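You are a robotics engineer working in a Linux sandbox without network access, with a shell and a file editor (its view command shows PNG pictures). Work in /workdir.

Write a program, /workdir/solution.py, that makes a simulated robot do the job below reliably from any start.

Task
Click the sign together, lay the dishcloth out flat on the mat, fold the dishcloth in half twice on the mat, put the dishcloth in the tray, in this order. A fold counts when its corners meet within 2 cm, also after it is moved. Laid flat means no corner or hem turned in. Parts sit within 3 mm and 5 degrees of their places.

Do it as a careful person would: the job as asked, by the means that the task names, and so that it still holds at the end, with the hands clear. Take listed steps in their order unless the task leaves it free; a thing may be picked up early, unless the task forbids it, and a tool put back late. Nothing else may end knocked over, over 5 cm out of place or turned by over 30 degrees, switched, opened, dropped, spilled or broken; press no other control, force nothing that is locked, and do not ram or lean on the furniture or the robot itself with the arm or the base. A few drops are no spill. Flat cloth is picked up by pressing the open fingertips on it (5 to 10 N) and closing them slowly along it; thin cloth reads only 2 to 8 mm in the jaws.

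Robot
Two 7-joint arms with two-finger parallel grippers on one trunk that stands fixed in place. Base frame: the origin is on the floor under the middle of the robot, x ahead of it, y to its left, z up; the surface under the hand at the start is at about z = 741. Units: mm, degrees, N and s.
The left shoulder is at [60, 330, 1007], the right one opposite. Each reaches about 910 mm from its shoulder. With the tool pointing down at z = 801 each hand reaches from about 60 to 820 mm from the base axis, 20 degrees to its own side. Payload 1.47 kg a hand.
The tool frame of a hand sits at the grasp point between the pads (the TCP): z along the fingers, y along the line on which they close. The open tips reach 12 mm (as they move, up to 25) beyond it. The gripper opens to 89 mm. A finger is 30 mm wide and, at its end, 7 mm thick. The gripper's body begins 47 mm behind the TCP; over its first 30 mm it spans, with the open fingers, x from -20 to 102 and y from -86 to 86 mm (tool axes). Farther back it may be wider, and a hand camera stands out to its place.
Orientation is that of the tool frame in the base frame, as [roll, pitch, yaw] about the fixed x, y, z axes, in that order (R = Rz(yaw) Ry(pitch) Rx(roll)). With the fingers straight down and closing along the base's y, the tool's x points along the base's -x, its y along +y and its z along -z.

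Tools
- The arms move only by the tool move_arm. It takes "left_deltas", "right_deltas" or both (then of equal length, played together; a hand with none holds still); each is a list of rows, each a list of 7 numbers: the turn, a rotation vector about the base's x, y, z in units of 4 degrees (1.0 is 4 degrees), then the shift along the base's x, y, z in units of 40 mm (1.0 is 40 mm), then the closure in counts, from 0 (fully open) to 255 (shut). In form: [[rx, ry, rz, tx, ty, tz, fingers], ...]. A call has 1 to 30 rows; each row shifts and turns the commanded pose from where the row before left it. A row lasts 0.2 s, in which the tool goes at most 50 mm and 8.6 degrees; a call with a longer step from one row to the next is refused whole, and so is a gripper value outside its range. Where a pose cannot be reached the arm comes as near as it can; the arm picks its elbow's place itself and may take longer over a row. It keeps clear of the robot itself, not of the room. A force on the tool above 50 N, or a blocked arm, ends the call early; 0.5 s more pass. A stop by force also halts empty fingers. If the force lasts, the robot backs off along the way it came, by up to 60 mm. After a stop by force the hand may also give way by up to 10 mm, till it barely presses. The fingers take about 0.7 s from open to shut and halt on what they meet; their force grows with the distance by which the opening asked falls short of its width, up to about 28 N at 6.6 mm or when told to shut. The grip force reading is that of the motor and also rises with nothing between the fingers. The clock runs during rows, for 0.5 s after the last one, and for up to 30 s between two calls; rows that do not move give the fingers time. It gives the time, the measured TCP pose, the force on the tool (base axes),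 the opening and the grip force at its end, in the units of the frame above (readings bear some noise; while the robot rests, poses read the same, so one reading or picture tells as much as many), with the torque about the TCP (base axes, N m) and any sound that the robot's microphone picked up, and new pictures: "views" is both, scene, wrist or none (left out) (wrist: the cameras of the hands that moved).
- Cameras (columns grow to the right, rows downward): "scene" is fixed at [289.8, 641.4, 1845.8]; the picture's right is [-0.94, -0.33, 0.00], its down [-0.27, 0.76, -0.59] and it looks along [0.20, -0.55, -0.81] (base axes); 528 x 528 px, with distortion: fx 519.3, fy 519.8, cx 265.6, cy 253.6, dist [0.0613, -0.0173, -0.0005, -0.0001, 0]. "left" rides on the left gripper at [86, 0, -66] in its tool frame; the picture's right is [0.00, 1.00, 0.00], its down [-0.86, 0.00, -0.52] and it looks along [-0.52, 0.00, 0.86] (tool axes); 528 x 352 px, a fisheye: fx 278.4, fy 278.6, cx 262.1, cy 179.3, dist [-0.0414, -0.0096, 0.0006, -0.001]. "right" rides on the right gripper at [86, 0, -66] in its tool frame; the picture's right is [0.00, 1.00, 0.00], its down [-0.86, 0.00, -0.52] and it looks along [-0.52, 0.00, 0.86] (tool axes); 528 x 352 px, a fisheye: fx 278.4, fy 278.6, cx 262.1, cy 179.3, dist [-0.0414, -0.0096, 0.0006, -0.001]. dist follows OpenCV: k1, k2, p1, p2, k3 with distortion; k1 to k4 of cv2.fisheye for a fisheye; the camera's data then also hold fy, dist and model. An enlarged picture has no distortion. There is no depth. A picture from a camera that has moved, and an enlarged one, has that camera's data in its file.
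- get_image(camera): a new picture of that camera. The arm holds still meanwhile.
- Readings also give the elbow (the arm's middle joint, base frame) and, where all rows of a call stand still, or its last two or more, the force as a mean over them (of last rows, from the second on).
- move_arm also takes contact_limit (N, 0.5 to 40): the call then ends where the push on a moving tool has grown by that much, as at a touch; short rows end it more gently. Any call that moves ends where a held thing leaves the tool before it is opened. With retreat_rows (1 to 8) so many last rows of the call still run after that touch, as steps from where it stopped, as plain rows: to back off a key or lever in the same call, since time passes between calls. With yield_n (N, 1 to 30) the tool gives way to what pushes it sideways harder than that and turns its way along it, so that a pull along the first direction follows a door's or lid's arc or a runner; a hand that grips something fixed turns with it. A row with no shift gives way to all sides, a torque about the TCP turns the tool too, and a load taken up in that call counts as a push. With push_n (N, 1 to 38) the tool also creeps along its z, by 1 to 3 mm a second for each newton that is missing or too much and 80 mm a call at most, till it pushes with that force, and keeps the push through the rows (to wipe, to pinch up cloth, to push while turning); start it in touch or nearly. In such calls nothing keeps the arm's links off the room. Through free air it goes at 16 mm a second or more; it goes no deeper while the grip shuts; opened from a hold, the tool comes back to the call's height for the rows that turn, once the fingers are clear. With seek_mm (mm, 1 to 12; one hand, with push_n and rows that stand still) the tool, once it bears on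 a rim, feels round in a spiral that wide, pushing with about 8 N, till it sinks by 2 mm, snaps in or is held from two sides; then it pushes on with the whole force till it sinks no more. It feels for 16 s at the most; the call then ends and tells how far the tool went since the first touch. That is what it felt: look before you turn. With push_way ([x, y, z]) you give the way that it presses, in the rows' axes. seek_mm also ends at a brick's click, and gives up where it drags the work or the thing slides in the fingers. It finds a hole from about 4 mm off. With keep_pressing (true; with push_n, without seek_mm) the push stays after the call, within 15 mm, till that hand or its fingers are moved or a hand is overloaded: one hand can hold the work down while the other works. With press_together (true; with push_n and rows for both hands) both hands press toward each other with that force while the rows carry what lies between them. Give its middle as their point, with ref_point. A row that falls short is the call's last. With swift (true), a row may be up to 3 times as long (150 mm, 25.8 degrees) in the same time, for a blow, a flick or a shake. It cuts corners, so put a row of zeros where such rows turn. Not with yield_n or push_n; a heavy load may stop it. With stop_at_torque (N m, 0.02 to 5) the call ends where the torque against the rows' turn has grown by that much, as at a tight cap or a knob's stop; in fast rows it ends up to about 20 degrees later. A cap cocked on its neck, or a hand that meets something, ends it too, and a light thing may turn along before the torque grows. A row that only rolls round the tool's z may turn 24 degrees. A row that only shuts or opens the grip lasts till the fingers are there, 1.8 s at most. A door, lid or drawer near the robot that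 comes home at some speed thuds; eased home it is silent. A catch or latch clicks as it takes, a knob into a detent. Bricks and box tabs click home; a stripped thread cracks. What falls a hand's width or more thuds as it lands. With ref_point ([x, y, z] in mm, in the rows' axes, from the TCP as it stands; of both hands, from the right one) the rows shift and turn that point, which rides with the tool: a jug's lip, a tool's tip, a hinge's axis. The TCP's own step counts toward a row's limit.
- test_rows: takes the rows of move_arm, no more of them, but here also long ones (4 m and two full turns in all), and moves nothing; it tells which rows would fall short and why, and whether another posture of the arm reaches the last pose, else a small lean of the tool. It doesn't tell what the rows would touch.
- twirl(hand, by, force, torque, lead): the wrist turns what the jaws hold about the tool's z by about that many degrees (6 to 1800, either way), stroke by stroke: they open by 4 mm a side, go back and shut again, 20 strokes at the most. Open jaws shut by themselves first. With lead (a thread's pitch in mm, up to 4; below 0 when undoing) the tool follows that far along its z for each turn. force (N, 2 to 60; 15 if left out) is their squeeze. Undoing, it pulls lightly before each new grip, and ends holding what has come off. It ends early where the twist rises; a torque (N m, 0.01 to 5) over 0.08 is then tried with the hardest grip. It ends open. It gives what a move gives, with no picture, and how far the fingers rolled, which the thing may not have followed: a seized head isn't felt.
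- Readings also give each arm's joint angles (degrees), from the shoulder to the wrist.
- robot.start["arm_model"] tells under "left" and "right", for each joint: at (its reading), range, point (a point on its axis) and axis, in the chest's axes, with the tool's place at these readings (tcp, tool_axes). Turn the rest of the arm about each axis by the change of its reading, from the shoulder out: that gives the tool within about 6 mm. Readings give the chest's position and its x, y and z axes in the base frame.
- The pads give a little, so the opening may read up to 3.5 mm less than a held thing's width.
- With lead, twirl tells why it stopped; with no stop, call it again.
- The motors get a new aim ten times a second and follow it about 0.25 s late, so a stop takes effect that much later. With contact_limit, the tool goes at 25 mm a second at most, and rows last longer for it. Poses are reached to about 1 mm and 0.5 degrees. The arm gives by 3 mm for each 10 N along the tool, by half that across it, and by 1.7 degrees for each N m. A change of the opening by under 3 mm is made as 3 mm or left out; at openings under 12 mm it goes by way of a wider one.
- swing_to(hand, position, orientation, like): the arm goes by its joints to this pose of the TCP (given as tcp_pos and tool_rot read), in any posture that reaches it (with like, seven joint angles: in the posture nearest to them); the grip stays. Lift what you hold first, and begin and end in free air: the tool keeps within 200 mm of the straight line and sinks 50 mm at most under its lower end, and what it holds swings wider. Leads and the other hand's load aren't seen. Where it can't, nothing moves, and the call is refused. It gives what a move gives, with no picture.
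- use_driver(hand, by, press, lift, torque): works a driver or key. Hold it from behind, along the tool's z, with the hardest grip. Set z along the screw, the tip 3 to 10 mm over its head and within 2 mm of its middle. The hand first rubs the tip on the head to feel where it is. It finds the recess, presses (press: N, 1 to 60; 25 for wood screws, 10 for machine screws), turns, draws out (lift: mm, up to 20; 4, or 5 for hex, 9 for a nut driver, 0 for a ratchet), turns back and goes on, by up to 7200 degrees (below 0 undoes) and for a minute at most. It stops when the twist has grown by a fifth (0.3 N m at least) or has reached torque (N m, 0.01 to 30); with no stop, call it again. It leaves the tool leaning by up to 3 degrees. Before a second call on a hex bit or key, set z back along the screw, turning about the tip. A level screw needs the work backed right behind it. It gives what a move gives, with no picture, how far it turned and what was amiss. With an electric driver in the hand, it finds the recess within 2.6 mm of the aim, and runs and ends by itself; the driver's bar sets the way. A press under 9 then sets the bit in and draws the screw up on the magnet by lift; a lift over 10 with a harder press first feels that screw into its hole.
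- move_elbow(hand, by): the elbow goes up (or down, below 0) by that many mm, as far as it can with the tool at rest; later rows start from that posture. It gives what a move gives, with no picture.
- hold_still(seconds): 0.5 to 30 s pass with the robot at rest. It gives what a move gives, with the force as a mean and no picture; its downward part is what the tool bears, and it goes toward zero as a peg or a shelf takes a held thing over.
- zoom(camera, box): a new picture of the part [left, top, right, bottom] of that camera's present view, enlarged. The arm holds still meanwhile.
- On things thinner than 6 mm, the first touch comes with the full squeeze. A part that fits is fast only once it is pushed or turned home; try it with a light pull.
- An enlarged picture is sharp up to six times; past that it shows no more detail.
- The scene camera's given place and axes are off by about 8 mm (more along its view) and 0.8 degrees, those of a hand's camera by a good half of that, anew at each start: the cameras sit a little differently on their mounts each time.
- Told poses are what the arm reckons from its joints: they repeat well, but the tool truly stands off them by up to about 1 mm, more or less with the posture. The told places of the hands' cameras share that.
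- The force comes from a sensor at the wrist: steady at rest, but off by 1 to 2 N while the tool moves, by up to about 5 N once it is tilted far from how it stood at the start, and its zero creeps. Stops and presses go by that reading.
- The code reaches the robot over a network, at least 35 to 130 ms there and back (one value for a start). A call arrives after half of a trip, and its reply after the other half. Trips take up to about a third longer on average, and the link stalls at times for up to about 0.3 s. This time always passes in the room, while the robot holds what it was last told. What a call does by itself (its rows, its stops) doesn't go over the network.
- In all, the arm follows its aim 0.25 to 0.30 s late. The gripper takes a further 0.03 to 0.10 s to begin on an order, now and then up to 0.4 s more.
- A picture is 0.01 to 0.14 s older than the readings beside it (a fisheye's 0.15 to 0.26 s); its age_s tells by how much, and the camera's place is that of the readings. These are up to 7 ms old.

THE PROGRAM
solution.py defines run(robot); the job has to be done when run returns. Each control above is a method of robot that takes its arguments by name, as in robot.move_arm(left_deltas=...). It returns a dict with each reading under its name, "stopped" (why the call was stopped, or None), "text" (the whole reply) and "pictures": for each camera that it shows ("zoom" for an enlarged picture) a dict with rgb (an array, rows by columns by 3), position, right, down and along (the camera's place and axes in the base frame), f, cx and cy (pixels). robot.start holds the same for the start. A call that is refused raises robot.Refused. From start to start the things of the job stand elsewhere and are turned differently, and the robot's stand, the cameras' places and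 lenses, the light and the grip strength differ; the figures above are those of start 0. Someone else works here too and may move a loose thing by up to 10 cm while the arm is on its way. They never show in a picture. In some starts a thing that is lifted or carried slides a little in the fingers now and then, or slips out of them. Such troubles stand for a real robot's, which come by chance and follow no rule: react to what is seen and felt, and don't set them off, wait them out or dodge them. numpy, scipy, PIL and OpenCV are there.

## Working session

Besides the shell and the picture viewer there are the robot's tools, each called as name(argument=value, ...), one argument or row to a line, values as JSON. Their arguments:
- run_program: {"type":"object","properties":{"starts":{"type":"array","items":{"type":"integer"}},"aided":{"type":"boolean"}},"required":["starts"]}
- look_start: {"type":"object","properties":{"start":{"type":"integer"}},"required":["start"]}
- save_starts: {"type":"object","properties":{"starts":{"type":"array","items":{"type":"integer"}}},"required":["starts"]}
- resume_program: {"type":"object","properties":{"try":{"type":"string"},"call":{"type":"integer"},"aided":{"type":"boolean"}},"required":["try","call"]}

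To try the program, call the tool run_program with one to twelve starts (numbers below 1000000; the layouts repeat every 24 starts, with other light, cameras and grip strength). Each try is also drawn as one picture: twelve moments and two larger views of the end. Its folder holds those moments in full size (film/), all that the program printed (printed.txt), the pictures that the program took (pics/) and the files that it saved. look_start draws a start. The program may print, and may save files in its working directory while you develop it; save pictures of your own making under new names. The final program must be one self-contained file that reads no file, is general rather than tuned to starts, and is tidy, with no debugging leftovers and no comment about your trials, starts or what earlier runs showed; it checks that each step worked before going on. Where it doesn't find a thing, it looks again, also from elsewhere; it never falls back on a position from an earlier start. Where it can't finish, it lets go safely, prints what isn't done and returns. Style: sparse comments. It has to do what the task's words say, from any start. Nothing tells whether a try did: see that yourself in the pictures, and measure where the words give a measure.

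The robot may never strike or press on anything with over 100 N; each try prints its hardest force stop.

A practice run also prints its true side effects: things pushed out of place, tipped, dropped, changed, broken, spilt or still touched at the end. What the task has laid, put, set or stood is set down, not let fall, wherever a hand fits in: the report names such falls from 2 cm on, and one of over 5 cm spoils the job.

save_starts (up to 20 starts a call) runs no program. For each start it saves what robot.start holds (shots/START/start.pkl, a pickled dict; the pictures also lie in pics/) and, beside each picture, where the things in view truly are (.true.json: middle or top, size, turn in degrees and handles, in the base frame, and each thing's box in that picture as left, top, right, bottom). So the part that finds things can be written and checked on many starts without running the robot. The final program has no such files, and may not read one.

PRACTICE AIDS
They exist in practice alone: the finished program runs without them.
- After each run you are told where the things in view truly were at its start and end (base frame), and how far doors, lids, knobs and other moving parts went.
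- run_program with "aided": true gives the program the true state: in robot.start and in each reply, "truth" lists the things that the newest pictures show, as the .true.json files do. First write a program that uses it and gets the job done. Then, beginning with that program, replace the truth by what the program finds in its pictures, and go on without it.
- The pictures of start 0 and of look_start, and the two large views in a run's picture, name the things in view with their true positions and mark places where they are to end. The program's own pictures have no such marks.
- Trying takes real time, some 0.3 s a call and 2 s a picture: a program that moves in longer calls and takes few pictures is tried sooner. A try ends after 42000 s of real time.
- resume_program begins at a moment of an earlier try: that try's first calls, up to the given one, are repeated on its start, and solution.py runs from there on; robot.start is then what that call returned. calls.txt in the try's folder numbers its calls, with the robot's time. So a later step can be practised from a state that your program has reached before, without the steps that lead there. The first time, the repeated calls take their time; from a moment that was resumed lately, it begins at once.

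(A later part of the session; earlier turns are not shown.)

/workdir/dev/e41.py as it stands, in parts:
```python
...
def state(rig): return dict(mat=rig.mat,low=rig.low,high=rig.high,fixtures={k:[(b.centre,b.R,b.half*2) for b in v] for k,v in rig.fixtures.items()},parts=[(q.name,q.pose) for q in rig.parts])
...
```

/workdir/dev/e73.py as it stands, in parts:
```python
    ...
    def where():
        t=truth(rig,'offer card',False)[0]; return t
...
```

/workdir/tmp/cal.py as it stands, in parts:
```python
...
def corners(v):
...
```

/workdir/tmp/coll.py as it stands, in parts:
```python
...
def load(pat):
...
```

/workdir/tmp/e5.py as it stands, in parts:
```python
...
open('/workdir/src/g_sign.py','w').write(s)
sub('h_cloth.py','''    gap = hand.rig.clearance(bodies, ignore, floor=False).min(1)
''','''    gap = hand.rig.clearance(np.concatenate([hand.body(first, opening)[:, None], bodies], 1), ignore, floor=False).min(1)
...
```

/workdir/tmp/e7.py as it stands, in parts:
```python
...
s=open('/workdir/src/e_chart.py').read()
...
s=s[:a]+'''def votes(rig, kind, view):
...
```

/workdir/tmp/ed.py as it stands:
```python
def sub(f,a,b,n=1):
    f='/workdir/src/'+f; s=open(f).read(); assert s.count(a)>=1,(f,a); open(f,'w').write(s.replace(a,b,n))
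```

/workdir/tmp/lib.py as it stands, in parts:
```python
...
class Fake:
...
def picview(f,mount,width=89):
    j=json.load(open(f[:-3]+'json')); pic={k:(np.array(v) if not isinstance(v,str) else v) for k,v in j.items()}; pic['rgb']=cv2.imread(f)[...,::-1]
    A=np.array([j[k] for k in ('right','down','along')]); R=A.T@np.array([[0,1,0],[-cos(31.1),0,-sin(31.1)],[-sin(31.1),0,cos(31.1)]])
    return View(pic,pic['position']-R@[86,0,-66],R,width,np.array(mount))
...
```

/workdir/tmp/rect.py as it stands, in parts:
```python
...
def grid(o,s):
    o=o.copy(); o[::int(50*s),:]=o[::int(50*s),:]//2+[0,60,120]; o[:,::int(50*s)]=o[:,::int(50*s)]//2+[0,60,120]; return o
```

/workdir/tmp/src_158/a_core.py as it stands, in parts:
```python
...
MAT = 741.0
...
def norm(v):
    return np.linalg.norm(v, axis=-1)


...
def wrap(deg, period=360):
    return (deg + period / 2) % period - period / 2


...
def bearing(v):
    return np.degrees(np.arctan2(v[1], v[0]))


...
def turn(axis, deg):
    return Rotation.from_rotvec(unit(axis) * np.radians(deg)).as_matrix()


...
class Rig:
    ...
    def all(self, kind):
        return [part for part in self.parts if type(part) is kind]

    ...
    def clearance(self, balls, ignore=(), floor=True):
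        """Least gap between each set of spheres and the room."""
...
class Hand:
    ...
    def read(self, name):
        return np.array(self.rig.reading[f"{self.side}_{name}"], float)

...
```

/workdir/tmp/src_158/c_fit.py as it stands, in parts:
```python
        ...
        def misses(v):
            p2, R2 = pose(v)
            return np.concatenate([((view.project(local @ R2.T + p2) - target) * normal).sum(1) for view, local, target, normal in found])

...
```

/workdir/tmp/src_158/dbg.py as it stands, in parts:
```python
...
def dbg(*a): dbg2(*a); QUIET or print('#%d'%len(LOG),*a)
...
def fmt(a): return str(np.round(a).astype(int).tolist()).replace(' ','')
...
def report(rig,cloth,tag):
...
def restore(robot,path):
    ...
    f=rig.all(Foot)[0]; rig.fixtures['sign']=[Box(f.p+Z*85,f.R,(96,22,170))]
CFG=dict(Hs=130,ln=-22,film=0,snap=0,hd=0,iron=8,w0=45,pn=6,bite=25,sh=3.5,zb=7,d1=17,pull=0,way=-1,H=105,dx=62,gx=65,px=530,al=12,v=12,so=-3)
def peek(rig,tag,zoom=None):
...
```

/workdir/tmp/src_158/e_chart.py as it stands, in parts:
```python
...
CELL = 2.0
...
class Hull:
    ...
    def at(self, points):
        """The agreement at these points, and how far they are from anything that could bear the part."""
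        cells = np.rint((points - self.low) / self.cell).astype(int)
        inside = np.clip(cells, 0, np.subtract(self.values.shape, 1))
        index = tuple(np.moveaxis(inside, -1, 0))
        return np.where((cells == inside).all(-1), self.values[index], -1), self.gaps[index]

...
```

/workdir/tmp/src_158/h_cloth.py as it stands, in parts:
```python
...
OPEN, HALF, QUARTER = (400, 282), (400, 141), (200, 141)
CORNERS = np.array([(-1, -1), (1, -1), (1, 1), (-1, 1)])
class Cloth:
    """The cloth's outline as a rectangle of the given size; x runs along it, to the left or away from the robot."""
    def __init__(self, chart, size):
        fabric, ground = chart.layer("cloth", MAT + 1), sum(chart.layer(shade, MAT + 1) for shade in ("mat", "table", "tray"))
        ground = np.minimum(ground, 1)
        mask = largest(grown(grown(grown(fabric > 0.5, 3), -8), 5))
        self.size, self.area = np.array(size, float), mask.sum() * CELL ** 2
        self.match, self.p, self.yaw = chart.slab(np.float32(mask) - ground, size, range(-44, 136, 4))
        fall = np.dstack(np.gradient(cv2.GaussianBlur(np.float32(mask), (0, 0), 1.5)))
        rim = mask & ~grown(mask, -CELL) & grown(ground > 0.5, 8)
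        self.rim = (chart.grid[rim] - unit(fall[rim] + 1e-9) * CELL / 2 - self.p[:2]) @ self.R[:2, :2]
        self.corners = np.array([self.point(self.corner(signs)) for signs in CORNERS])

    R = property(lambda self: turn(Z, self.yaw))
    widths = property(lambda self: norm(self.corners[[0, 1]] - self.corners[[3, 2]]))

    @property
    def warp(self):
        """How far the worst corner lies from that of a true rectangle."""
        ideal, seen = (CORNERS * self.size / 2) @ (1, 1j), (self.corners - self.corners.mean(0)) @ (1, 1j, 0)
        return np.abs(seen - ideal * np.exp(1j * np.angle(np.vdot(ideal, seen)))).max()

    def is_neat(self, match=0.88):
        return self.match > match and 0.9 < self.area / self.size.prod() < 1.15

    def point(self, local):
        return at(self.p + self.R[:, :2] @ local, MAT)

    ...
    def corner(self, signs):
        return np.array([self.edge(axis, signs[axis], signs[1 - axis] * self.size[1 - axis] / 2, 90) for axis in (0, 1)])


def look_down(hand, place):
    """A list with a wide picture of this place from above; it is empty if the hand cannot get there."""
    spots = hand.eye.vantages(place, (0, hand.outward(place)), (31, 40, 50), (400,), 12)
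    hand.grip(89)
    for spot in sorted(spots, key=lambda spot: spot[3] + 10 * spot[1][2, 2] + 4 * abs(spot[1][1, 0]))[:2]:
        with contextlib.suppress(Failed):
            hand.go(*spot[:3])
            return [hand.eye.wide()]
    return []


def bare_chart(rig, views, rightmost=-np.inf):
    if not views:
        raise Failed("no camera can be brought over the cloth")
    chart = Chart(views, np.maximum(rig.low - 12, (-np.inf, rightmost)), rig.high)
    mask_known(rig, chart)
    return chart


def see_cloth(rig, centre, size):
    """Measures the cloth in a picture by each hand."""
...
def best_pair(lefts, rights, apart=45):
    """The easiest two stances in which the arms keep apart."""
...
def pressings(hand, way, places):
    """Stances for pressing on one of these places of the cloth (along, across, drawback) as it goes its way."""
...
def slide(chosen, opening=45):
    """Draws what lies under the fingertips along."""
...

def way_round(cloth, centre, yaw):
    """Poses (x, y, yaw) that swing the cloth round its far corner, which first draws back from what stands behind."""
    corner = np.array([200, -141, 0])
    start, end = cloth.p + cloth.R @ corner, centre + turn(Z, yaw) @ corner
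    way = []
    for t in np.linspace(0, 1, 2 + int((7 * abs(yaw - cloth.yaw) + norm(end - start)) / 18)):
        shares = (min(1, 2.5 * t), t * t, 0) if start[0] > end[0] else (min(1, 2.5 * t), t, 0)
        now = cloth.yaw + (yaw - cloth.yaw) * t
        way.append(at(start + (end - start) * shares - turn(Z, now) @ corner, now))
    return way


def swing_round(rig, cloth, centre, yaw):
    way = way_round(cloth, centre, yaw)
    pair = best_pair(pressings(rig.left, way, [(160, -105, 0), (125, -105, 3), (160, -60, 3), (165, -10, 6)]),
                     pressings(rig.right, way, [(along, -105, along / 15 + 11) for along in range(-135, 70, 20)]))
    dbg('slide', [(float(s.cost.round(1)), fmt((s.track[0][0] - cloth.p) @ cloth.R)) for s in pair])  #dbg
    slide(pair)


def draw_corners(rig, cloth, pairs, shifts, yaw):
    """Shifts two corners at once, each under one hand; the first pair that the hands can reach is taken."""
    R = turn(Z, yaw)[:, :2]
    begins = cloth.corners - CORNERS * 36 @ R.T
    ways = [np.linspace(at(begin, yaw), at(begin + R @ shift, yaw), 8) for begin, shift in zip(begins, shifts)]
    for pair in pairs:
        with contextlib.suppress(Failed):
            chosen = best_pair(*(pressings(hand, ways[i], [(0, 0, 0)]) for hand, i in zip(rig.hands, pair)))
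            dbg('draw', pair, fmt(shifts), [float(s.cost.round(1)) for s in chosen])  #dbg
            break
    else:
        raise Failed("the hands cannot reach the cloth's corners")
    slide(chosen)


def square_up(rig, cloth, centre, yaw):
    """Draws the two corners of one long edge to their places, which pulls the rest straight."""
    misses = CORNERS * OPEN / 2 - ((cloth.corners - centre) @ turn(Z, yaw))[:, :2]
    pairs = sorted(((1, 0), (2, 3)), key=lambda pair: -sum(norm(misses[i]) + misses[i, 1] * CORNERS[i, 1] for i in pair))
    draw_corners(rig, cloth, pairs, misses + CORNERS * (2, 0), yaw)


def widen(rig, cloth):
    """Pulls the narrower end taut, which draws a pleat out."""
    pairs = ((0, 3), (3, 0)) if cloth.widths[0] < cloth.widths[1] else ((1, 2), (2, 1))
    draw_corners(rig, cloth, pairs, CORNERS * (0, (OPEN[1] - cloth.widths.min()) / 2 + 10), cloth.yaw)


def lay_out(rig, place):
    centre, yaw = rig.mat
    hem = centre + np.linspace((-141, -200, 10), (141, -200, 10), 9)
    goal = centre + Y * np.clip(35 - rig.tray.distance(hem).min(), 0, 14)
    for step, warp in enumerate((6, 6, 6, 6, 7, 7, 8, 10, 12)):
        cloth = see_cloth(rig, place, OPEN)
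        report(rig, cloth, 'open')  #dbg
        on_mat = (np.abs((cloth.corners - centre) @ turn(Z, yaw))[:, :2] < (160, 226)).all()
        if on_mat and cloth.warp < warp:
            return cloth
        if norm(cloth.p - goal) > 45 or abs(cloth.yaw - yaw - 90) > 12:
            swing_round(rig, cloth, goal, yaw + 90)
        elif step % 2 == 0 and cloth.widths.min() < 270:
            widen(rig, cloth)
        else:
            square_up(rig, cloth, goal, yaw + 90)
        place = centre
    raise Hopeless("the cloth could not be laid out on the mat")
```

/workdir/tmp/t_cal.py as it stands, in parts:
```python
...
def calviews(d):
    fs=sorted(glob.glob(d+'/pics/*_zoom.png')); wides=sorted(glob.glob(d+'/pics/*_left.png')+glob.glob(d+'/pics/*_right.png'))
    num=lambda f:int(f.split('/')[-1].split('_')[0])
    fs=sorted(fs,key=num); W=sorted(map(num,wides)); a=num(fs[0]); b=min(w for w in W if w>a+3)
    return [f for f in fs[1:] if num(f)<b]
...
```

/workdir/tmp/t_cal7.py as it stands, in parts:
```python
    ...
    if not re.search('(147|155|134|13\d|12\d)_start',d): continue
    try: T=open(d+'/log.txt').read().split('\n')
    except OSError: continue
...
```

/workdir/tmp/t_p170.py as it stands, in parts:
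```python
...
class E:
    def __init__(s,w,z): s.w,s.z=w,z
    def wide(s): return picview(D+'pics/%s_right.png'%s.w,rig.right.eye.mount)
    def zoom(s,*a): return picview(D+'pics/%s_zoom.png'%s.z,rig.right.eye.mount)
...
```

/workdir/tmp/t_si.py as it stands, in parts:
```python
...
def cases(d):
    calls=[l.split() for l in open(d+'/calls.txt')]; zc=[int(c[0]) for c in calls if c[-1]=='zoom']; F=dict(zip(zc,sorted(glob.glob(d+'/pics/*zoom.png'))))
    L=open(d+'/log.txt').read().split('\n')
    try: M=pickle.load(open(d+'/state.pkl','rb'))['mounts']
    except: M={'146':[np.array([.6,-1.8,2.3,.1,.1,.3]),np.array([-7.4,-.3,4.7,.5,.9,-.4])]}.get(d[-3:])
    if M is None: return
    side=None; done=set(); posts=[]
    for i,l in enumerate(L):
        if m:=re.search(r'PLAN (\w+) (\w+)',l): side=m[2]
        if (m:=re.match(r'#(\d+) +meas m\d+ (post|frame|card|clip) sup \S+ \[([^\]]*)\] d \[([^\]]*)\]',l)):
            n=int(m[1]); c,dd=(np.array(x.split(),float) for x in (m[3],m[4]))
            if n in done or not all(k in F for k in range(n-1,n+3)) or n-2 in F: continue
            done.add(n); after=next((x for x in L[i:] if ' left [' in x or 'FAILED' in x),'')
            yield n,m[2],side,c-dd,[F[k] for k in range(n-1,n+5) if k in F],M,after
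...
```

```bash
cd /workdir/tmp && grep -n "block" ../src/e_chart.py ../src/f_plan.py ../src/c_fit.py | head -20; cat ed.py; python3 - <<'P'
from ed import sub
sub('h_cloth.py','''        self.size, self.area = np.array(size, float), mask.sum() * CELL ** 2
''','''        self.size, self.spots = np.array(size, float), np.c_[chart.grid[mask], np.full(mask.sum(), MAT)]
''')
sub('h_cloth.py','''    R = property(lambda self: turn(Z, self.yaw))
    widths''','''    R = property(lambda self: turn(Z, self.yaw))
    area = property(lambda self: len(self.spots) * CELL ** 2)
    widths''')
sub('h_cloth.py','''signs[1 - axis] * self.size[1 - axis] / 2, 90) for axis in (0, 1)])
''','''signs[1 - axis] * self.size[1 - axis] / 2, 90) for axis in (0, 1)])

    def trace_corners(self, yaw):
        """Takes the outline's own tips for those corners that a rectangle at about this angle misses."""
        tips = self.spots[(self.spots @ turn(Z, yaw)[:, :2] @ CORNERS.T).argmax(0)]
        self.corners = np.where(norm(self.corners - tips)[:, None] < 16, self.corners, tips)

    def twist(self, i, yaw):
        """How far a corner points away from where it would in a flat cloth at this angle; nothing if that is little."""
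        around = self.spots[norm(self.spots - self.corners[i]) < 90]
        twist = wrap(bearing(self.corners[i] - around.mean(0)) - bearing(CORNERS[i]) - yaw)
        return twist * (abs(twist) > 12)
''')
sub('h_cloth.py','''def way_round(cloth''','''def draw_up(rig, cloth):
    """Draws a cloth that hangs far over the edge onto the table, as far as there is room; tells whether it did."""
    hem = np.linspace(cloth.point((200, -141)), cloth.point((200, 141)), 20)
    pulls = np.arange(0, 150, 5)
    hems = hem + pulls[:, None, None] * cloth.R[:, 0]
    room = pulls[np.cumprod(rig.clearance(np.pad(hems, ((0, 0), (0, 0), (0, 1))), floor=False) > 15).argmin() - 1]
    need = rig.low[0] + 40 - cloth.point((-115, -105))[0]
    dbg('draw up', room, round(need))  #dbg
    if not CFG['up']: return False  #dbg
    if need < 45 or room < 20 or abs(cloth.yaw) > 40:
        return False
    way = np.linspace(at(cloth.p, cloth.yaw), at(cloth.p + cloth.R[:, 0] * min(need, room), cloth.yaw), 10)
    places = np.array([(164, 105, 0), (164, 70, 2), (135, 105, 4), (135, 70, 6)])
    try:
        pair = best_pair(*(pressings(hand, way, places * (1, hand.sign, 1)) for hand in rig.hands))
    except Failed:
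        return False
    slide(pair)
    return True


def way_round(cloth''')
sub('h_cloth.py','''    R = turn(Z, yaw)[:, :2]
    begins = cloth.corners - CORNERS * 36 @ R.T
    ways = [np.linspace(at(begin, yaw), at(begin + R @ shift, yaw), 8) for begin, shift in zip(begins, shifts)]
''','''    ways = []
    for i, (corner, shift) in enumerate(zip(cloth.corners, shifts)):
        now = yaw + cloth.twist(i, yaw)
        begin, end = corner - turn(Z, now)[:, :2] @ CORNERS[i] * 36, corner + turn(Z, yaw)[:, :2] @ (shift - CORNERS[i] * 36)
        ways.append(np.linspace(at(begin, now), at(end, yaw), max(8, int(norm(shifts).max() / 12))))
''')
sub('h_cloth.py','''dbg('draw', pair, fmt(shifts), [float''','''dbg('draw', pair, fmt(shifts), 'twist', [round(cloth.twist(i, yaw)) for i in range(4)], [float''')
sub('h_cloth.py','''def widen(rig, cloth):''','''def widen(rig, cloth, yaw):''')
sub('h_cloth.py','''/ 2 + 10), cloth.yaw)''','''/ 2 + 10), yaw)''')
sub('h_cloth.py','''    for step, warp in enumerate((6, 6, 6, 6, 7, 7, 8, 10, 12)):
        cloth = see_cloth(rig, place, OPEN)
        report(rig, cloth, 'open')  #dbg
        on_mat = (np.abs((cloth.corners - centre) @ turn(Z, yaw))[:, :2] < (160, 226)).all()
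        if on_mat and cloth.warp < warp:
            return cloth
        if norm(cloth.p - goal) > 45 or abs(cloth.yaw - yaw - 90) > 12:
            swing_round(rig, cloth, goal, yaw + 90)
        elif step % 2 == 0 and cloth.widths.min() < 270:
            widen(rig, cloth)
        else:
            square_up(rig, cloth, goal, yaw + 90)
        place = centre
''','''    cloth = see_cloth(rig, place, OPEN)
    report(rig, cloth, 'open')  #dbg
    if draw_up(rig, cloth):
        cloth = see_cloth(rig, place, OPEN)
        report(rig, cloth, 'open')  #dbg
    for step, warp in enumerate((6, 6, 6, 6, 7, 7, 8, 10, 12, 14)):
        on_mat = (np.abs((cloth.corners - centre) @ turn(Z, yaw))[:, :2] < (160, 226)).all()
        if on_mat and cloth.warp < warp:
            return cloth
        if norm(cloth.spots.mean(0) - goal) > 150 or cloth.is_neat() and abs(cloth.yaw - yaw - 90) > 20:
            swing_round(rig, cloth, goal, yaw + 90)
        elif step % 2 == 0 and cloth.widths.min() < 270 and cloth.warp < 30:
            widen(rig, cloth, yaw + 90)
        else:
            square_up(rig, cloth, goal, yaw + 90)
        cloth = see_cloth(rig, centre, OPEN)
        cloth.trace_corners(yaw + 90)
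        report(rig, cloth, 'open')  #dbg
''')
sub('dbg.py','CFG=dict(','CFG=dict(up=1,')
P
cat lib.py | cut -c1-200; ls t_*.py
```

```text
../src/e_chart.py:109:        piece = block((-size[0] / 2, size[0] / 2), (-size[1] / 2, size[1] / 2), (0,))
../src/e_chart.py:163:        bands = ([block((0, 24), (-210, 210), (0,))], [block((-20, 0), (-210, 210), (0,))],
../src/e_chart.py:164:                 [block((0, 24), (212 * s, 240 * s), (0,)) for s in (1, -1)])
../src/e_chart.py:207:                                                     if name != "block" or type(sought) is not Card)):
../src/e_chart.py:233:    lean, rise = 3 if type(part) is Card and part.in_block else 0, 0.3 if views[0].mount.any() else 5
../src/e_chart.py:272:        if kind is Card and part.in_block:
../src/e_chart.py:273:            rig.fixtures["block"] = [Box(at(part.p, TABLE + 10), turn(Z, bearing(part.R[:, 0])), (76, 28, 20))]
../src/e_chart.py:320:    top = block(*np.transpose([rig.low, rig.high]), (TABLE,))
../src/e_chart.py:325:    known = [piece for part in rig.parts for piece in part.pieces()] + [box.lattice() for box in rig.fixtures.get("block", [])]
../src/e_chart.py:379:        places = block(range(-50, 51, 2), range(-24, 25, 2), (14,)) @ self.foot.R.T + self.foot.p
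../src/f_plan.py:117:    length, spots = bearing(part.R[:, 2 if post else 0]), block((0, 22, -22), (0, 17, -17) if type(part) is Card else (0,), (0,))
../src/f_plan.py:120:        tips = block((-15, 15), (0,) if post else (-12, 12), (tip(10),)) @ R.T
../src/c_fit.py:3:def block(x, y, z):
../src/c_fit.py:14:    pieces = (block((-15, 15), (w, w + 7), (t - 40, t)), block((-10, 10), (w + 7, w + 14), (t - 40, t - 13)),
../src/c_fit.py:15:              block((-18, 18), (w - 1, w + 21), (t - 52, t - 33)), block((-19, 19), (max(w - 8, 2), w + 34), (t - 66, t - 50)),
../src/c_fit.py:16:              block((-20, 20), (max(w - 22, 0), w + 52), (t - 90, t - 62)))
../src/c_fit.py:20:PALM = [block((-52, 38), (-52, 52), (-260, -46)), block((30, 110), (-20, 20), (-125, -60))]
def sub(f,a,b,n=1):
    f='/workdir/src/'+f; s=open(f).read(); assert s.count(a)>=1,(f,a); open(f,'w').write(s.replace(a,b,n))
import glob,pickle
exec(''.join(open(f).read() for f in sorted(glob.glob('/workdir/src/[a-z]_*.py')))+open('/workdir/src/dbg.py').read())
class Fake:
    def __init__(s,n): s.start=pickle.load(open(f'/workdir/shots/{n}/start.pkl','rb'))
def survey(n):
    d=glob.glob(f'/workdir/runs/04[45]_start{n+24}/out.pkl')[0]; o=pickle.load(open(d,'rb'))
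    T={}
    for t in o.pop('truth'): T.setdefault(t['name'],[]).append(t)
    return {k:View(*v) for k,v in o.items()},T
def save(name,ims,cols,W=1600):
    ims=[np.clip(i,0,255).astype(np.uint8) for i in ims]; ims=[cv2.cvtColor(i,cv2.COLOR_GRAY2RGB) if i.ndim==2 else i for i in ims]
    h=max(i.shape[0] for i in ims); w=max(i.shape[1] for i in ims); out=np.zeros((h*((len(ims)+cols-1)//cols),w*cols,3),np.uint8)
    for k,i in enumerate(ims): out[h*(k//cols):,w*(k%cols):][:i.shape[0],:i.shape[1]]=i
    if out.shape[1]>W: out=cv2.resize(out,(W,out.shape[0]*W//out.shape[1]),interpolation=cv2.INTER_AREA)
    cv2.imwrite('/workdir/tmp/'+name,out[...,::-1])
def closeups(n):
    o=pickle.load(open(f'/workdir/runs/046_start{n}/out.pkl','rb')); return {k:View(*v) for k,v in o.items()}
def overlay(v,pieces,hidden=None,g=.6,sp=1.5):
    im=(255*(v.rgb/255)**g).astype(np.uint8).copy()
    pts,nr=outline(v,pieces,hidden or [],sp)
    for u in v.project(pts): cv2.circle(im,tuple((u*8).round().astype(int).tolist()),9,(255,255,0),-1,shift=3)
    return im
def dark(v): return -np.log(cv2.GaussianBlur(v.rgb[...,2],(0,0),.8)+12)
import json
def picview(f,mount,width=89):
    j=json.load(open(f[:-3]+'json')); pic={k:(np.array(v) if not isinstance(v,str) else v) for k,v in j.items()}; pic['rgb']=cv2.imread(f)[...,::-1]
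    A=np.array([j[k] for k in ('right','down','along')]); R=A.T@np.array([[0,1,0],[-cos(31.1),0,-sin(31.1)],[-sin(31.1),0,cos(31.1)]])
    return View(pic,pic['position']-R@[86,0,-66],R,width,np.array(mount))
def unpack(t):
    pic=dict(t[0]); pic['rgb']=cv2.imdecode(pic['rgb'],1); return View(pic,*t[1:])
KINDS={'foot':Foot,'post':Post,'frame':Frame,'card':Card,'clip':Clip}
def dataset(pat='runs/06[01]_start*/data.pkl'):
    for f in sorted(glob.glob(pat)):
        o=pickle.load(open(f,'rb')); rig=Rig(Fake(0)); st=o['state']; rig.mat,rig.low,rig.high=st['mat'],st['low'],st['high']
        rig.fixtures={k:[Box(*b) for b in v] for k,v in st['fixtures'].items()}
        rig.parts=[KINDS[n](*pose) for n,pose in st['parts'] if n!='post']+[true_part(t) for t in o['truth'].get('sign post',[])]
        yield int(f.split('start')[1].split('/')[0]),rig,o
t_146.py
t_9293.py
t_book.py
t_cal.py
t_cal2.py
t_cal3.py
t_cal4.py
t_cal5.py
t_cal6.py
t_cal7.py
t_cart.py
t_dbg.py
t_drop.py
t_ex.py
t_f2.py
t_f2b.py
t_fA.py
t_fB.py
t_ho.py
t_hunt0.py
t_hunt1.py
t_letter.py
t_mc.py
t_mesh.py
t_odd.py
t_out.py
t_p170.py
t_p171.py
t_pm.py
t_pm2.py
t_route.py
t_si.py
t_side.py
t_side2.py
t_stuck.py
t_stuck2.py
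t_sw.py
t_swing.py
t_swing2.py
t_tr.py
t_tr2.py
t_tr3.py
t_tray.py
t_tray2.py
t_way.py
```

```bash
cd /workdir/tmp && python3 - <<'P'
from ed import sub
sub('h_cloth.py','''    room = pulls[np.cumprod(rig.clearance(np.pad(hems, ((0, 0), (0, 0), (0, 1))), floor=False) > 15).argmin() - 1]
''','''    room = (pulls * np.cumprod(rig.clearance(np.insert(hems, 3, 15, axis=2), floor=False) > 0)).max()
''')
sub('h_cloth.py','''        on_mat = (np.abs((cloth.corners - centre) @ turn(Z, yaw))[:, :2] < (160, 226)).all()
        if on_mat and cloth.warp < warp:
            return cloth
        if norm(cloth.spots.mean(0) - goal) > 150 or cloth.is_neat() and abs(cloth.yaw - yaw - 90) > 20:
            swing_round(rig, cloth, goal, yaw + 90)
        elif step % 2 == 0 and cloth.widths.min() < 270 and cloth.warp < 30:
            widen(rig, cloth, yaw + 90)
        else:
            square_up(rig, cloth, goal, yaw + 90)
        cloth = see_cloth(rig, centre, OPEN)
        cloth.trace_corners(yaw + 90)
        report(rig, cloth, 'open')  #dbg
''','''        if norm(cloth.spots.mean(0) - goal) > 150 or cloth.is_neat() and abs(cloth.yaw - yaw - 90) > 20:
            swing_round(rig, cloth, goal, yaw + 90)
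        else:
            cloth.trace_corners(yaw + 90)
            report(rig, cloth, 'open')  #dbg
            if (np.abs((cloth.corners - centre) @ turn(Z, yaw))[:, :2] < (160, 226)).all() and cloth.warp < warp:
                return cloth
            if step % 2 == 0 and cloth.widths.min() < 270 and cloth.warp < 30:
                widen(rig, cloth, yaw + 90)
            else:
                square_up(rig, cloth, goal, yaw + 90)
        cloth = see_cloth(rig, centre, OPEN)
''')
P
sed -n 1,135p ../src/e_chart.py; sed -n 262,345p ../src/e_chart.py
```

```text
# ---------------------------------------------------------------- finding things

# Ranges of log R/G, log B/G and log G, each less the table's own.
SHADES = {
    "table": ((-0.09, 0.06), (-0.10, 0.20), (-1.2, 0.5)),
    "mat": ((0.04, 0.135), (-0.32, -0.19), (-0.3, 0.5)),
    "tray": ((-0.14, 0.15), (-0.45, -0.15), (0.42, 2)),
    "paper": ((0.11, 0.25), (-0.30, -0.12), (0.05, 2)),
    "black": ((0.08, 0.26), (-0.25, -0.09), (-1.5, -0.1)),
    "steel": ((0.09, 0.24), (-0.225, -0.08), (0.0, 2)),
    "grey": ((0.08, 0.26), (-0.25, -0.08), (-1.7, 0.5)),
    "red": ((0.62, 3), (-0.45, 0.05), (-1.5, 0.3)),
    "yellow": ((0.1, 0.55), (-3, -0.58), (-1, 2)),
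    "brown": ((0.27, 0.62), (-0.95, -0.37), (-0.9, 0.6)),
    "cloth": ((0.145, 3), (-0.37, -0.19), (-1.3, 2)),
}
CELL = 2.0
KIT = ((Foot, 1), (Card, 1), (Clip, 1), (Frame, 1), (Post, 2))
OUTLOOKS = {"left": ((430, 400), (640, 420), (640, 140)), "right": ((640, -60), (640, -350), (440, -130))}


def shades(view):
    """The picture's colours less those of the table, which is the bluest large thing in it.

    Burnt-out white is taken for cloth next to red stripes, and for the tray or paper elsewhere.
    """
    rgb = cv2.GaussianBlur(view.rgb, (0, 0), 0.9)
    r, g, b = np.log(rgb + 4).transpose(2, 0, 1)
    colours = np.stack([r - g, b - g, g], -1)
    lit = colours[g > np.percentile(g, 90) - 1.3]
    blueness = lit[:, 1] - lit[:, 0]
    mode = np.percentile(blueness, 96)
    for _ in range(3):
        mode = np.median(blueness[np.abs(blueness - mode) < 0.08])
    colours -= np.median(lit[np.abs(blueness - mode) < 0.08], 0)
    burnt = (rgb.max(-1) > 243) & (rgb.min(-1) > 180)
    striped = cv2.dilate(np.uint8(colours[..., 0] > 0.35), np.ones((31, 31)))[burnt]
    colours[burnt] = np.where(striped[:, None], (0.27, -0.27, 1), (0.13, -0.27, 1))
    return colours


def matches(colours, shade):
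    low, high = np.transpose(SHADES[shade])
    return ((colours > low) & (colours < high)).all(-1)


def grown(mask, mm):
    """The mask grown by so many millimetres, or shrunk if below zero."""
    if mm < 0:
        return ~grown(~mask, -mm)
    return cv2.distanceTransform(np.uint8(~mask), cv2.DIST_L2, 5) <= mm / CELL


def largest(mask):
    _, labels, stats, _ = cv2.connectedComponentsWithStats(np.uint8(mask))
    return labels == 1 + stats[1:, 4].argmax() if len(stats) > 1 else mask


def footprint(pieces, half):
    mask = np.zeros((2 * half + 1, 2 * half + 1), np.uint8)
    for piece in pieces:
        cv2.fillConvexPoly(mask, cv2.convexHull(np.int32((piece[:, 1::-1] / CELL + half) * 16)), 1, shift=4)
    return mask > 0


def share(layer, mask):
    """The mean of a layer under a mask, for each place of the mask."""
    return cv2.filter2D(layer, -1, np.float32(mask) / mask.sum(), borderType=cv2.BORDER_CONSTANT)


class Chart:
    """The table seen from above, put together from wide pictures."""

    def __init__(self, views, low=(130, -720), high=(1030, 800)):
        self.views = views
        self.grid = np.stack(np.meshgrid(*(np.arange(a, a + (b - a) // (4 * CELL) * 4 * CELL - 1, CELL) for a, b in zip(low[:2], high[:2])), indexing="ij"), -1)
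        self.colours = [shades(view) for view in views]
        self.free = [~own_hand(view, 5 if view.mount.any() else 16) & (colours[..., 2] > -1.7)
                     for view, colours in zip(views, self.colours)]

    def cover(self, pieces, margin=5):
        """Leaves out whatever these pieces account for."""
        self.free = [free & ~stencil(view, pieces, margin) for view, free in zip(self.views, self.free)]

    def layer(self, shade, z):
        """For each cell at this height, how far the pictures show this shade there; steep views count most."""
        coarse = cv2.resize(self.grid, None, fx=0.25, fy=0.25)
        points = np.dstack([coarse, np.full(coarse.shape[:2], z)])
        shown, seen = 0, 0.02
        for view, colours, free in zip(self.views, self.colours, self.free):
            pixels, weight = (cv2.resize(np.float32(values), self.grid.shape[1::-1])
                              for values in (view.project(points), unit(view.origin - points)[..., 2] ** 6))
            both = cv2.remap(np.float32(np.dstack([matches(colours, shade) & free, free])), pixels, None, cv2.INTER_LINEAR)
            shown, seen = shown + both[..., 0] * weight, seen + both[..., 1] * weight
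        return shown / seen

    def best(self, score, yaws):
        """The best value, place and yaw of a map that is made for each yaw."""
        found = []
        for yaw in yaws:
            values = score(turn(Z, yaw))
            cell = np.unravel_index(values.argmax(), values.shape)
            found.append((values[cell], at(self.grid[cell], TABLE), yaw))
        return max(found, key=lambda way: way[0])

    def slab(self, evidence, size, yaws):
        piece = block((-size[0] / 2, size[0] / 2), (-size[1] / 2, size[1] / 2), (0,))

        def score(R):
            return share(evidence, footprint([piece @ R.T], int(norm(piece[0]) / CELL) + 2))

        return self.best(score, self.best(score, yaws)[2] + np.arange(-2, 2.1, 0.5))

    def find(self, kind, allowed, disturbed):
        """Score and pose for each way in which such a part may lie, the likeliest first."""
        found = [(self.spot(kind, R, allowed), handicap) for R, handicap in kind.lies if disturbed or kind is not Card or not handicap]
        return [way[0] for way in sorted(found, key=lambda way: way[1] - way[0][0])]

    def spot(self, kind, R, allowed):
        """Score and pose of the likeliest part of this kind that lies in orientation R, at any yaw."""
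        model = kind(Z * 0, R)
        pieces = placed(model.solid, -model.centre, R)
        floor, top, raised = np.vstack(pieces)[:, 2].min(), np.vstack(pieces)[:, 2].max(), kind.raised * model.upright
        cuts = [(self.layer(kind.shade, round(TABLE + raised + (top - floor) * level)),
                 [piece * kind.core for piece in pieces if piece[:, 2].min() <= floor + (top - floor) * level <= piece[:, 2].max()])
                for level in kind.levels]
        clutter = 0.5 * self.layer("cloth", 741) + self.layer("brown", 750) if kind is Post else 0

        def score(spin):
            masks = [footprint(placed(cut, 0, spin), 44) for _, cut in cuts]
            around = grown(masks[0], 20) & ~grown(masks[0], 10)
            inside = np.mean([share(layer, mask) for (layer, _), mask in zip(cuts, masks)], 0)
            return (inside - share(0.7 * cuts[0][0] + clutter, around)) * allowed
    view = eye.zoom(sightings[0].centre, 170)
    support, pose = max((best_fit(rig, part, sighting, view) for sighting in sightings), key=lambda way: way[0])
    part.confirmed = support > 0.63
    part.place(*(pose if part.confirmed else before))
    if part.confirmed:
        part.read(view)
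        chart.cover(part.pieces(), 3)
        cloth = grown(grown(chart.layer("cloth", TABLE + 5) > 0.5, -6), 6)
        part.touches_cloth = (cloth & (norm(chart.grid - part.centre[:2]) < 30)).sum() > 10
        dbg2('near cloth', part.name, np.min(norm(chart.grid - part.centre[:2])[cloth], initial=200).round(), part.touches_cloth)  #dbg
        if kind is Card and part.in_block:
            rig.fixtures["block"] = [Box(at(part.p, TABLE + 10), turn(Z, bearing(part.R[:, 0])), (76, 28, 20))]
    return part.confirmed


def inspect(rig, part, anew=True):
    """Looks at a part from close by, from several places if need be, and anew if it lies far off; tells whether it is there."""
    hands = sorted((hand for hand in rig.hands if not hand.held), key=lambda hand: norm(part.p - hand.chain.shoulder))
    tried, expected = [], part.centre
    for hand in hands:
        spots = hand.eye.vantages(part.centre, hand.outward(part.p) + np.arange(-70, 71, 35), (20, 35, 50, 65), (250,), alone=True)

        def drawback(spot):
            camera = spot[0] + spot[1] @ hand.eye.place
            ray = unit(part.centre - camera)
            hidden = np.any([box.hides(camera, part.pieces()[0], 4) for box in neighbours(rig, part)], 0).mean()
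            askance = abs(abs(ray @ part.R[:, 1]) - part.facing) * (abs(part.R[2, 1]) < 0.5)
            return (spot[3] + 8 * (1 + ray[2]) + 12 * askance + 15 * hidden
                    + sum(max(0, 40 - norm(turn_between(R, spot[1]))) for R in tried) / 4)

        for _ in range(min(len(spots), 3 - len(tried))):
            spot = min(spots, key=drawback)
            tried.append(spot[1])
            hand.other.park()
            hand.grip(89)
            hand.go(*spot[:3])
            if recognise(rig, part, hand.eye):
                return not anew or norm(part.centre - expected) < 70 or inspect(rig, part, False)
    return False


def take_stock(rig, views, kinds):
    """Finds parts in the wide pictures and keeps those of these kinds only if a closer look bears them out."""
    for _ in range(4):
        find_parts(rig, views)
        wrong = [part for kind in kinds for part in rig.all(kind) if not (part.host or part.confirmed or inspect(rig, part))]
        rig.doubted += wrong
        rig.parts = [part for part in rig.parts if part not in wrong]
        if not wrong:
            return


def votes(rig, kind, view):
    """What each pixel says for or against a part of this kind along its ray.

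    What known things hide does not count against it, and a ground that may have its shade counts less for it.
    """
    colours, mat = shades(view), Box(rig.mat[0], turn(Z, rig.mat[1]), (340, 470, 1))
    top = block(*np.transpose([rig.low, rig.high]), (TABLE,))
    ground = view.onto(np.indices(view.size).T, TABLE)
    doubtful = ((ground < top[0] - Z) | (ground > top[-1] + Z)).any(-1)
    doubtful |= stencil(view, [box.lattice() for name in ("leaflet", "carton") for box in rig.fixtures.get(name, [])], 2)
    match = matches(colours, kind.shade) | matches(colours, "grey") & (mat.distance(ground) > 3) & (kind is Frame)
    known = [piece for part in rig.parts for piece in part.pieces()] + [box.lattice() for box in rig.fixtures.get("block", [])]
    alike = [piece for part in rig.parts if part.shade == kind.shade for piece in part.pieces()]
    return np.where(match, 1 - 0.6 * doubtful, -2.0 * ~stencil(view, known, 1)) * ~stencil(view, alike, 2) * ~own_hand(view, 5)


class Hull:
    """For each cell of space, how far the pictures agree on a part of this kind there."""

    def __init__(self, rig, kind, views, low, high, cell):
        self.foot, self.kind, self.low, self.cell = rig.all(Foot)[0], kind, at(np.maximum(low[:2], rig.low + 20), TABLE + 1), cell
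        spans = [np.arange(a, b, cell) for a, b in zip(self.low, at(np.minimum(high[:2], rig.high - 20), TABLE + 200))]
        self.grid = np.stack(np.meshgrid(*spans, indexing="ij"), -1)
        total = sum(cv2.remap(np.float32(votes(rig, kind, view)), np.float32(view.project(self.grid)).reshape(len(self.grid), -1, 2),
                              None, cv2.INTER_LINEAR) for view in views)
        self.values, leaflet = np.clip(total / 3, -1, 1).reshape(self.grid.shape[:3]), rig.fixtures["leaflet"][0]
        live, self.gaps = self.values > -1, np.full(self.values.shape, 99.0)
        self.gaps[live] = rig.clearance(np.pad(self.grid[live], ((0, 0), (0, 1)))[:, None])
        behind = (self.grid - leaflet.centre) @ leaflet.R
        self.values[(self.gaps < -2) | (behind[..., 0] > 0) & (np.abs(behind[..., 1]) < 220)] = -1

    def at(self, points):
```

```bash
cd /workdir/tmp && cat > t_tips.py <<'P'
from lib import *
import sys
for d in sys.argv[1:]:
    d='/workdir/'+d
    if not glob.glob(d+'/state.pkl'): continue
    rig=restore(Fake(0),d+'/state.pkl'); rig.parts=rig.parts
    fs=sorted(glob.glob(d+'/pics/*.png')); n=lambda f:int(f.split('/')[-1][:3])
    trip=[(fs[i-2],fs[i-1]) for i,f in enumerate(fs) if i>3 and f.endswith('scene.png') and fs[i-1].endswith('right.png') and fs[i-2].endswith('left.png') and n(f)-n(fs[i-1])==1]
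    L=[l for l in open(d+'/log.txt') if re.match(r'#\d+ (open|cover) \[\[',l) and ' y' not in l]
    out=[]
    for k,(l,(a,b)) in enumerate(zip(L,trip)):
        if 'cover' in l: continue
        C=np.array(eval(l.split(' ',2)[2]))+rig.mat[0]
        views=[picview(f,h.eye.mount) for f,h in zip((a,b),rig.hands)]
        c=Cloth(bare_chart(rig,views),OPEN); yaw=rig.mat[1]+90
        if norm(c.spots.mean(0)-rig.mat[0])>150:
            hem = np.linspace(c.point((200, -141)), c.point((200, 141)), 20); pulls = np.arange(0, 150, 5)
            hems = hem + pulls[:, None, None] * c.R[:, 0]
            room = (pulls * np.cumprod(rig.clearance(np.insert(hems, 3, 15, axis=2), floor=False) > 0)).max()
            need = rig.low[0] + 40 - c.point((-115, -105))[0]
            out.append('room %d need %d'%(room,need)); continue
        err=lambda: max(min(norm(q[:2]-k[:2]) for k in c.corners) for q in C)
        e0,w0=err(),c.warp; old=c.corners.copy(); c.trace_corners(yaw)
        tips = c.spots[(c.spots @ turn(Z, yaw)[:, :2] @ CORNERS.T).argmax(0)]
        out.append('e%d>%d w%d>%d t%d %s'%(e0,err(),w0,c.warp,norm(tips-old).max(),fmt([c.twist(i,yaw) for i in range(4)]).replace('[0,0,0,0]','')))
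    print(d.split('/')[-1],' | '.join(out),flush=True)
P
python3 t_tips.py $(cd ..; ls -d runs/15[578]_start*) 2>&1 | cut -c1-330
```

```text
155_start132 room 115 need 100 | e3>3 w5>5 t6  | e2>2 w3>3 t5 
155_start139 room 0 need -43 | e3>3 w2>2 t6 
155_start143 room 125 need 64 | e5>5 w11>11 t6  | e3>3 w2>2 t5 
155_start148 room 45 need 23 | e6>6 w20>20 t7  | e4>4 w2>2 t7 
155_start156 room 120 need 104 | e83>5 w31>40 t88 [-18,0,-16,-23] | e56>6 w9>39 t54  | e15>15 w20>20 t15  | e15>5 w18>26 t19  | e3>3 w4>4 t6 
155_start157 room 90 need 86 | e4>4 w12>12 t8 [-16,-12,0,-14] | e8>8 w22>22 t13  | e4>4 w5>5 t4 
155_start158 room 115 need 108 | e49>4 w8>33 t54 [-19,0,-16,-20] | e68>5 w15>52 t70  | e9>9 w20>20 t9  | e3>3 w6>6 t5 
155_start159 room 145 need -49 | e4>4 w1>1 t6 
155_start160 room 115 need 67 | e2>2 w8>8 t6  | e3>3 w2>2 t6 
155_start161 room 65 need 25 | e3>3 w2>2 t5 
155_start162 room 70 need -15 | e2>2 w1>1 t6 
157_start146 room 115 need 92 | e18>18 w25>25 t15 [-13,0,0,0] | e12>12 w5>5 t5 
157_start148 room 45 need 23 | e10>10 w19>19 t6  | e3>3 w2>2 t6 
157_start156 room 120 need 104 | e54>5 w10>34 t59 [-17,0,-15,-21] | e68>6 w15>53 t69  | e54>8 w15>41 t54  | e7>7 w24>24 t6  | e6>6 w4>4 t5 
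157_start163 room 0 need -45 | e1>1 w2>2 t6 
157_start164 room 70 need 69 | e2>2 w4>4 t4  | e2>2 w2>2 t6 
157_start165 room 145 need -59 | e6>6 w5>5 t6 
157_start166 room 0 need 12 | e3>3 w3>3 t5 
157_start167 room 125 need 66 | e4>4 w5>5 t7  | e3>3 w2>2 t5 
157_start169 room 85 need 57 | e4>4 w5>5 t7  | e4>4 w4>4 t7 
157_start171 room 115 need 71 | e15>15 w22>22 t11 [-13,0,0,0] | e4>4 w2>2 t7 
158_start146 room 110 need 93 | e12>12 w17>17 t7  | e12>12 w3>3 t6 
158_start168 room 90 need 107 | e15>15 w22>22 t12 [-14,0,0,0] | e6>6 w3>3 t6 
158_start170 room 115 need 94 | e9>9 w12>12 t6  | e6>6 w2>2 t5 
158_start172 room 45 need 23 | e16>16 w23>23 t5  | e13>13 w14>14 t5  | e18>18 w15>15 t6  | e5>5 w7>7 t5  | e4>4 w5>5 t6 
158_start173 room 145 need 58 | e3>3 w4>4 t7  | e3>3 w2>2 t5 
158_start174 room 105 need 80 | e4>4 w5>5 t6 
158_start175 room 70 need 100 | e175>36 w63>91 t301 [-35,0,0,-24] | e115>218 w52>138 t239 [-30,0,29,0] | e153>25 w33>129 t432 [-40,0,0,18] | e153>14 w32>128 t429 [-39,0,0,16] | e153>7 w35>127 t432 [-40,18,0,18] | e146>13 w55>154 t416 [16,0,-44,-30] | e120>47 w45>147 t376 [-24,20,20,0]
158_start176 room 110 need 108 | e9>9 w22>22 t14 [-16,0,0,-13] | e51>2 w7>34 t52  | e3>3 w12>12 t6  | e6>6 w3>3 t8 
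158_start177 room 70 need -74 | e3>3 w4>4 t5 
158_start178 room 40 need -21 | e3>3 w2>2 t5 
158_start179 room 10 need 20 | e2>2 w3>3 t6 
158_start180 room 125 need 108 | e149>16 w73>53 t148 [-24,0,0,-25] | e26>5 w43>33 t23 [0,0,13,0] | e41>4 w16>31 t43  | e7>7 w21>21 t8  | e5>5 w17>17 t6  | e5>5 w5>5 t6 
```

```bash
cd /workdir/tmp && python3 - <<'P'
import glob,re,pickle,numpy as np
rows=[]
for d in sorted(glob.glob('/workdir/runs/15[578]_start*')+glob.glob('/workdir/runs/147_start*')):
    L=open(d+'/log.txt').read()
    o=re.findall(r'#\d+ open (\[\[.*\]\])\n#\d+ open m\S+ a\S+ yaw (\S+) at \S+ warp (\d+)',L); s=re.findall(r"slide \[.*'\[(\S+?)\]'.*'\[(-?\d+),",L)
    if len(o)<2: continue
    st=pickle.load(open(d+'/state.pkl','rb'))
    C=np.array(eval(o[0][0])); D=np.array(eval(o[1][0]))
    fr=C[(C@(1,-1,0)).argmax()]
    ideal=np.array([(141,-200),(141,200),(-141,200),(-141,-200)])
    dev=[(D[np.linalg.norm(D[:,:2]-i,axis=1).argmin(),:2]-i).tolist() for i in ideal]
    rows.append((int(fr[0]),d.split('/')[-1],int(d.split('start')[1])%24,fr[:2].tolist(),o[0][1],int(st['low'][0]-st['mat'][0][0]),s[0],dev))
for r in sorted(rows): print(*r[1:])
P
```

```text
155_start158 14 [10, 150] -22 -196 ('160,-105,24', '-1') [[-62, -1], [7, -11], [76, 51], [-52, 74]]
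147_start144 0 [16, 149] -20 -196 ('166,-54,28', '5') [[-59, 0], [-1, -9], [7, 4], [-49, 69]]
158_start168 0 [16, 150] -20 -196 ('166,-54,28', '5') [[-45, -3], [-1, -11], [8, 6], [-40, 48]]
147_start152 8 [18, 113] -20 -194 ('166,-99,28', '5') [[-52, -2], [-3, -6], [49, 38], [-45, 53]]
158_start176 8 [18, 114] -20 -194 ('166,-99,28', '5') [[-55, -2], [-5, -7], [33, 23], [-48, 60]]
158_start175 7 [27, 189] -18 -198 ('160,-60,24', '25') [[-132, 34], [1, -7], [4, 9], [150, 34]]
155_start157 13 [44, 209] -17 -198 ('160,-105,24', '-15') [[-59, 1], [17, -8], [47, 50], [-50, 63]]
158_start180 12 [44, 181] -6 -194 ('160,-105,24', '5') [[-75, 7], [3, -6], [5, 0], [-57, 102]]
157_start156 12 [45, 181] -6 -194 ('160,-105,24', '5') [[-64, 1], [4, -8], [72, 53], [-53, 75]]
155_start156 12 [46, 180] -6 -194 ('160,-105,24', '5') [[-66, 1], [0, -10], [81, 56], [-54, 80]]
155_start132 12 [51, 182] -6 -194 ('160,-105,24', '-15') [[-35, -4], [12, -8], [27, 25], [-31, 32]]
157_start146 2 [54, 179] -3 -198 ('165,-10,24', '-15') [[-46, 5], [3, 2], [4, 10], [-39, 52]]
158_start146 2 [54, 179] -4 -198 ('165,-10,24', '-15') [[-36, 8], [-2, 8], [0, 13], [-32, 42]]
158_start170 2 [58, 182] -4 -196 ('165,-10,24', '-15') [[-32, 7], [-3, 7], [1, 15], [-28, 35]]
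158_start174 6 [64, 152] -9 -196 ('160,-105,24', '-35') [[-21, -8], [5, -7], [7, 4], [-18, 10]]
147_start150 6 [69, 152] -9 -196 ('160,-105,24', '-35') [[-27, -4], [3, -5], [4, 3], [-24, 31]]
155_start160 16 [87, 196] -4 -196 ('165,-10,24', '-35') [[-29, -6], [-4, -6], [2, 4], [-27, 18]]
157_start171 3 [87, 231] 4 -194 ('160,-60,24', '-35') [[-39, 7], [-2, 2], [4, 11], [-35, 46]]
157_start164 20 [89, 250] 3 -196 ('165,-10,24', '-35') [[-24, -4], [-4, -6], [0, 5], [-23, 12]]
147_start147 3 [90, 235] 4 -194 ('160,-60,24', '-35') [[-34, 13], [-7, 9], [1, 20], [-29, 63]]
155_start143 23 [92, 190] 6 -196 ('165,-10,24', '-35') [[-25, -6], [-4, -6], [2, -2], [-22, 20]]
157_start167 23 [93, 190] 6 -196 ('165,-10,24', '-35') [[-18, -3], [-5, -2], [0, 1], [-17, 11]]
147_start145 1 [97, 201] -0 -194 ('165,-10,24', '-55') [[-23, -5], [-2, -5], [5, 5], [-21, 10]]
147_start149 5 [97, 263] 13 -194 ('160,-60,24', '-55') [[-25, -6], [-1, -8], [5, 8], [-23, 16]]
157_start169 1 [97, 202] -0 -198 ('165,-10,24', '-55') [[-20, -4], [0, -3], [6, 4], [-19, 11]]
158_start173 5 [98, 264] 13 -196 ('160,-60,24', '-55') [[-24, -4], [-2, -6], [5, 9], [-22, 15]]
147_start148 4 [109, 225] -18 -196 ('165,-10,24', '-55') [[-35, 3], [-77, -7], [0, 2], [-32, 51]]
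155_start148 4 [109, 223] -18 -196 ('165,-10,24', '-55') [[-35, -7], [-6, -7], [0, 4], [-31, 41]]
157_start148 4 [109, 223] -18 -196 ('165,-10,24', '-55') [[-34, -7], [-4, -15], [2, 3], [-30, 40]]
158_start172 4 [109, 227] -18 -196 ('165,-10,24', '-55') [[-31, -4], [-46, -8], [0, 3], [-28, 38]]
158_start179 11 [114, 224] -16 -200 ('160,-105,24', '-55') [[-4, -4], [-1, -9], [1, -6], [-4, -3]]
147_start155 11 [116, 225] -14 -196 ('160,-105,24', '-55') [[-4, -1], [-3, -8], [-1, -5], [-3, -3]]
155_start161 17 [129, 176] -4 -196 ('160,-60,24', '-75') [[-11, -4], [-3, -3], [1, -2], [-8, 2]]
157_start166 22 [136, 166] -10 -194 ('160,-105,24', '-95') [[-10, -5], [-3, -3], [1, -1], [-9, -1]]
155_start162 18 [174, 276] 6 -196 ('160,-105,24', '-115') [[-15, -2], [-2, -3], [4, 8], [-14, 7]]
147_start154 10 [183, 246] 6 -196 ('160,-105,24', '-115') [[-9, 0], [-6, -1], [-2, 1], [-9, -1]]
158_start178 10 [185, 246] 6 -196 ('160,-105,24', '-115') [[-8, 2], [-4, 2], [1, 3], [-6, 3]]
155_start159 15 [194, 350] 24 -196 ('160,-105,24', '-135') [[-12, -5], [-1, -5], [4, 3], [-10, 2]]
155_start139 19 [204, 311] 11 -198 ('160,-105,24', '-135') [[-4, 17], [1, 15], [5, 19], [-4, 19]]
157_start163 19 [204, 309] 11 -196 ('160,-105,24', '-135') [[-5, 15], [-1, 12], [3, 16], [-4, 15]]
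157_start165 21 [206, 374] 20 -198 ('160,-105,24', '-135') [[-15, 1], [-2, -5], [2, 7], [-12, 4]]
158_start177 9 [232, 295] 1 -196 ('160,-60,24', '-135') [[-11, -2], [-7, -3], [-4, -1], [-8, -3]]
```

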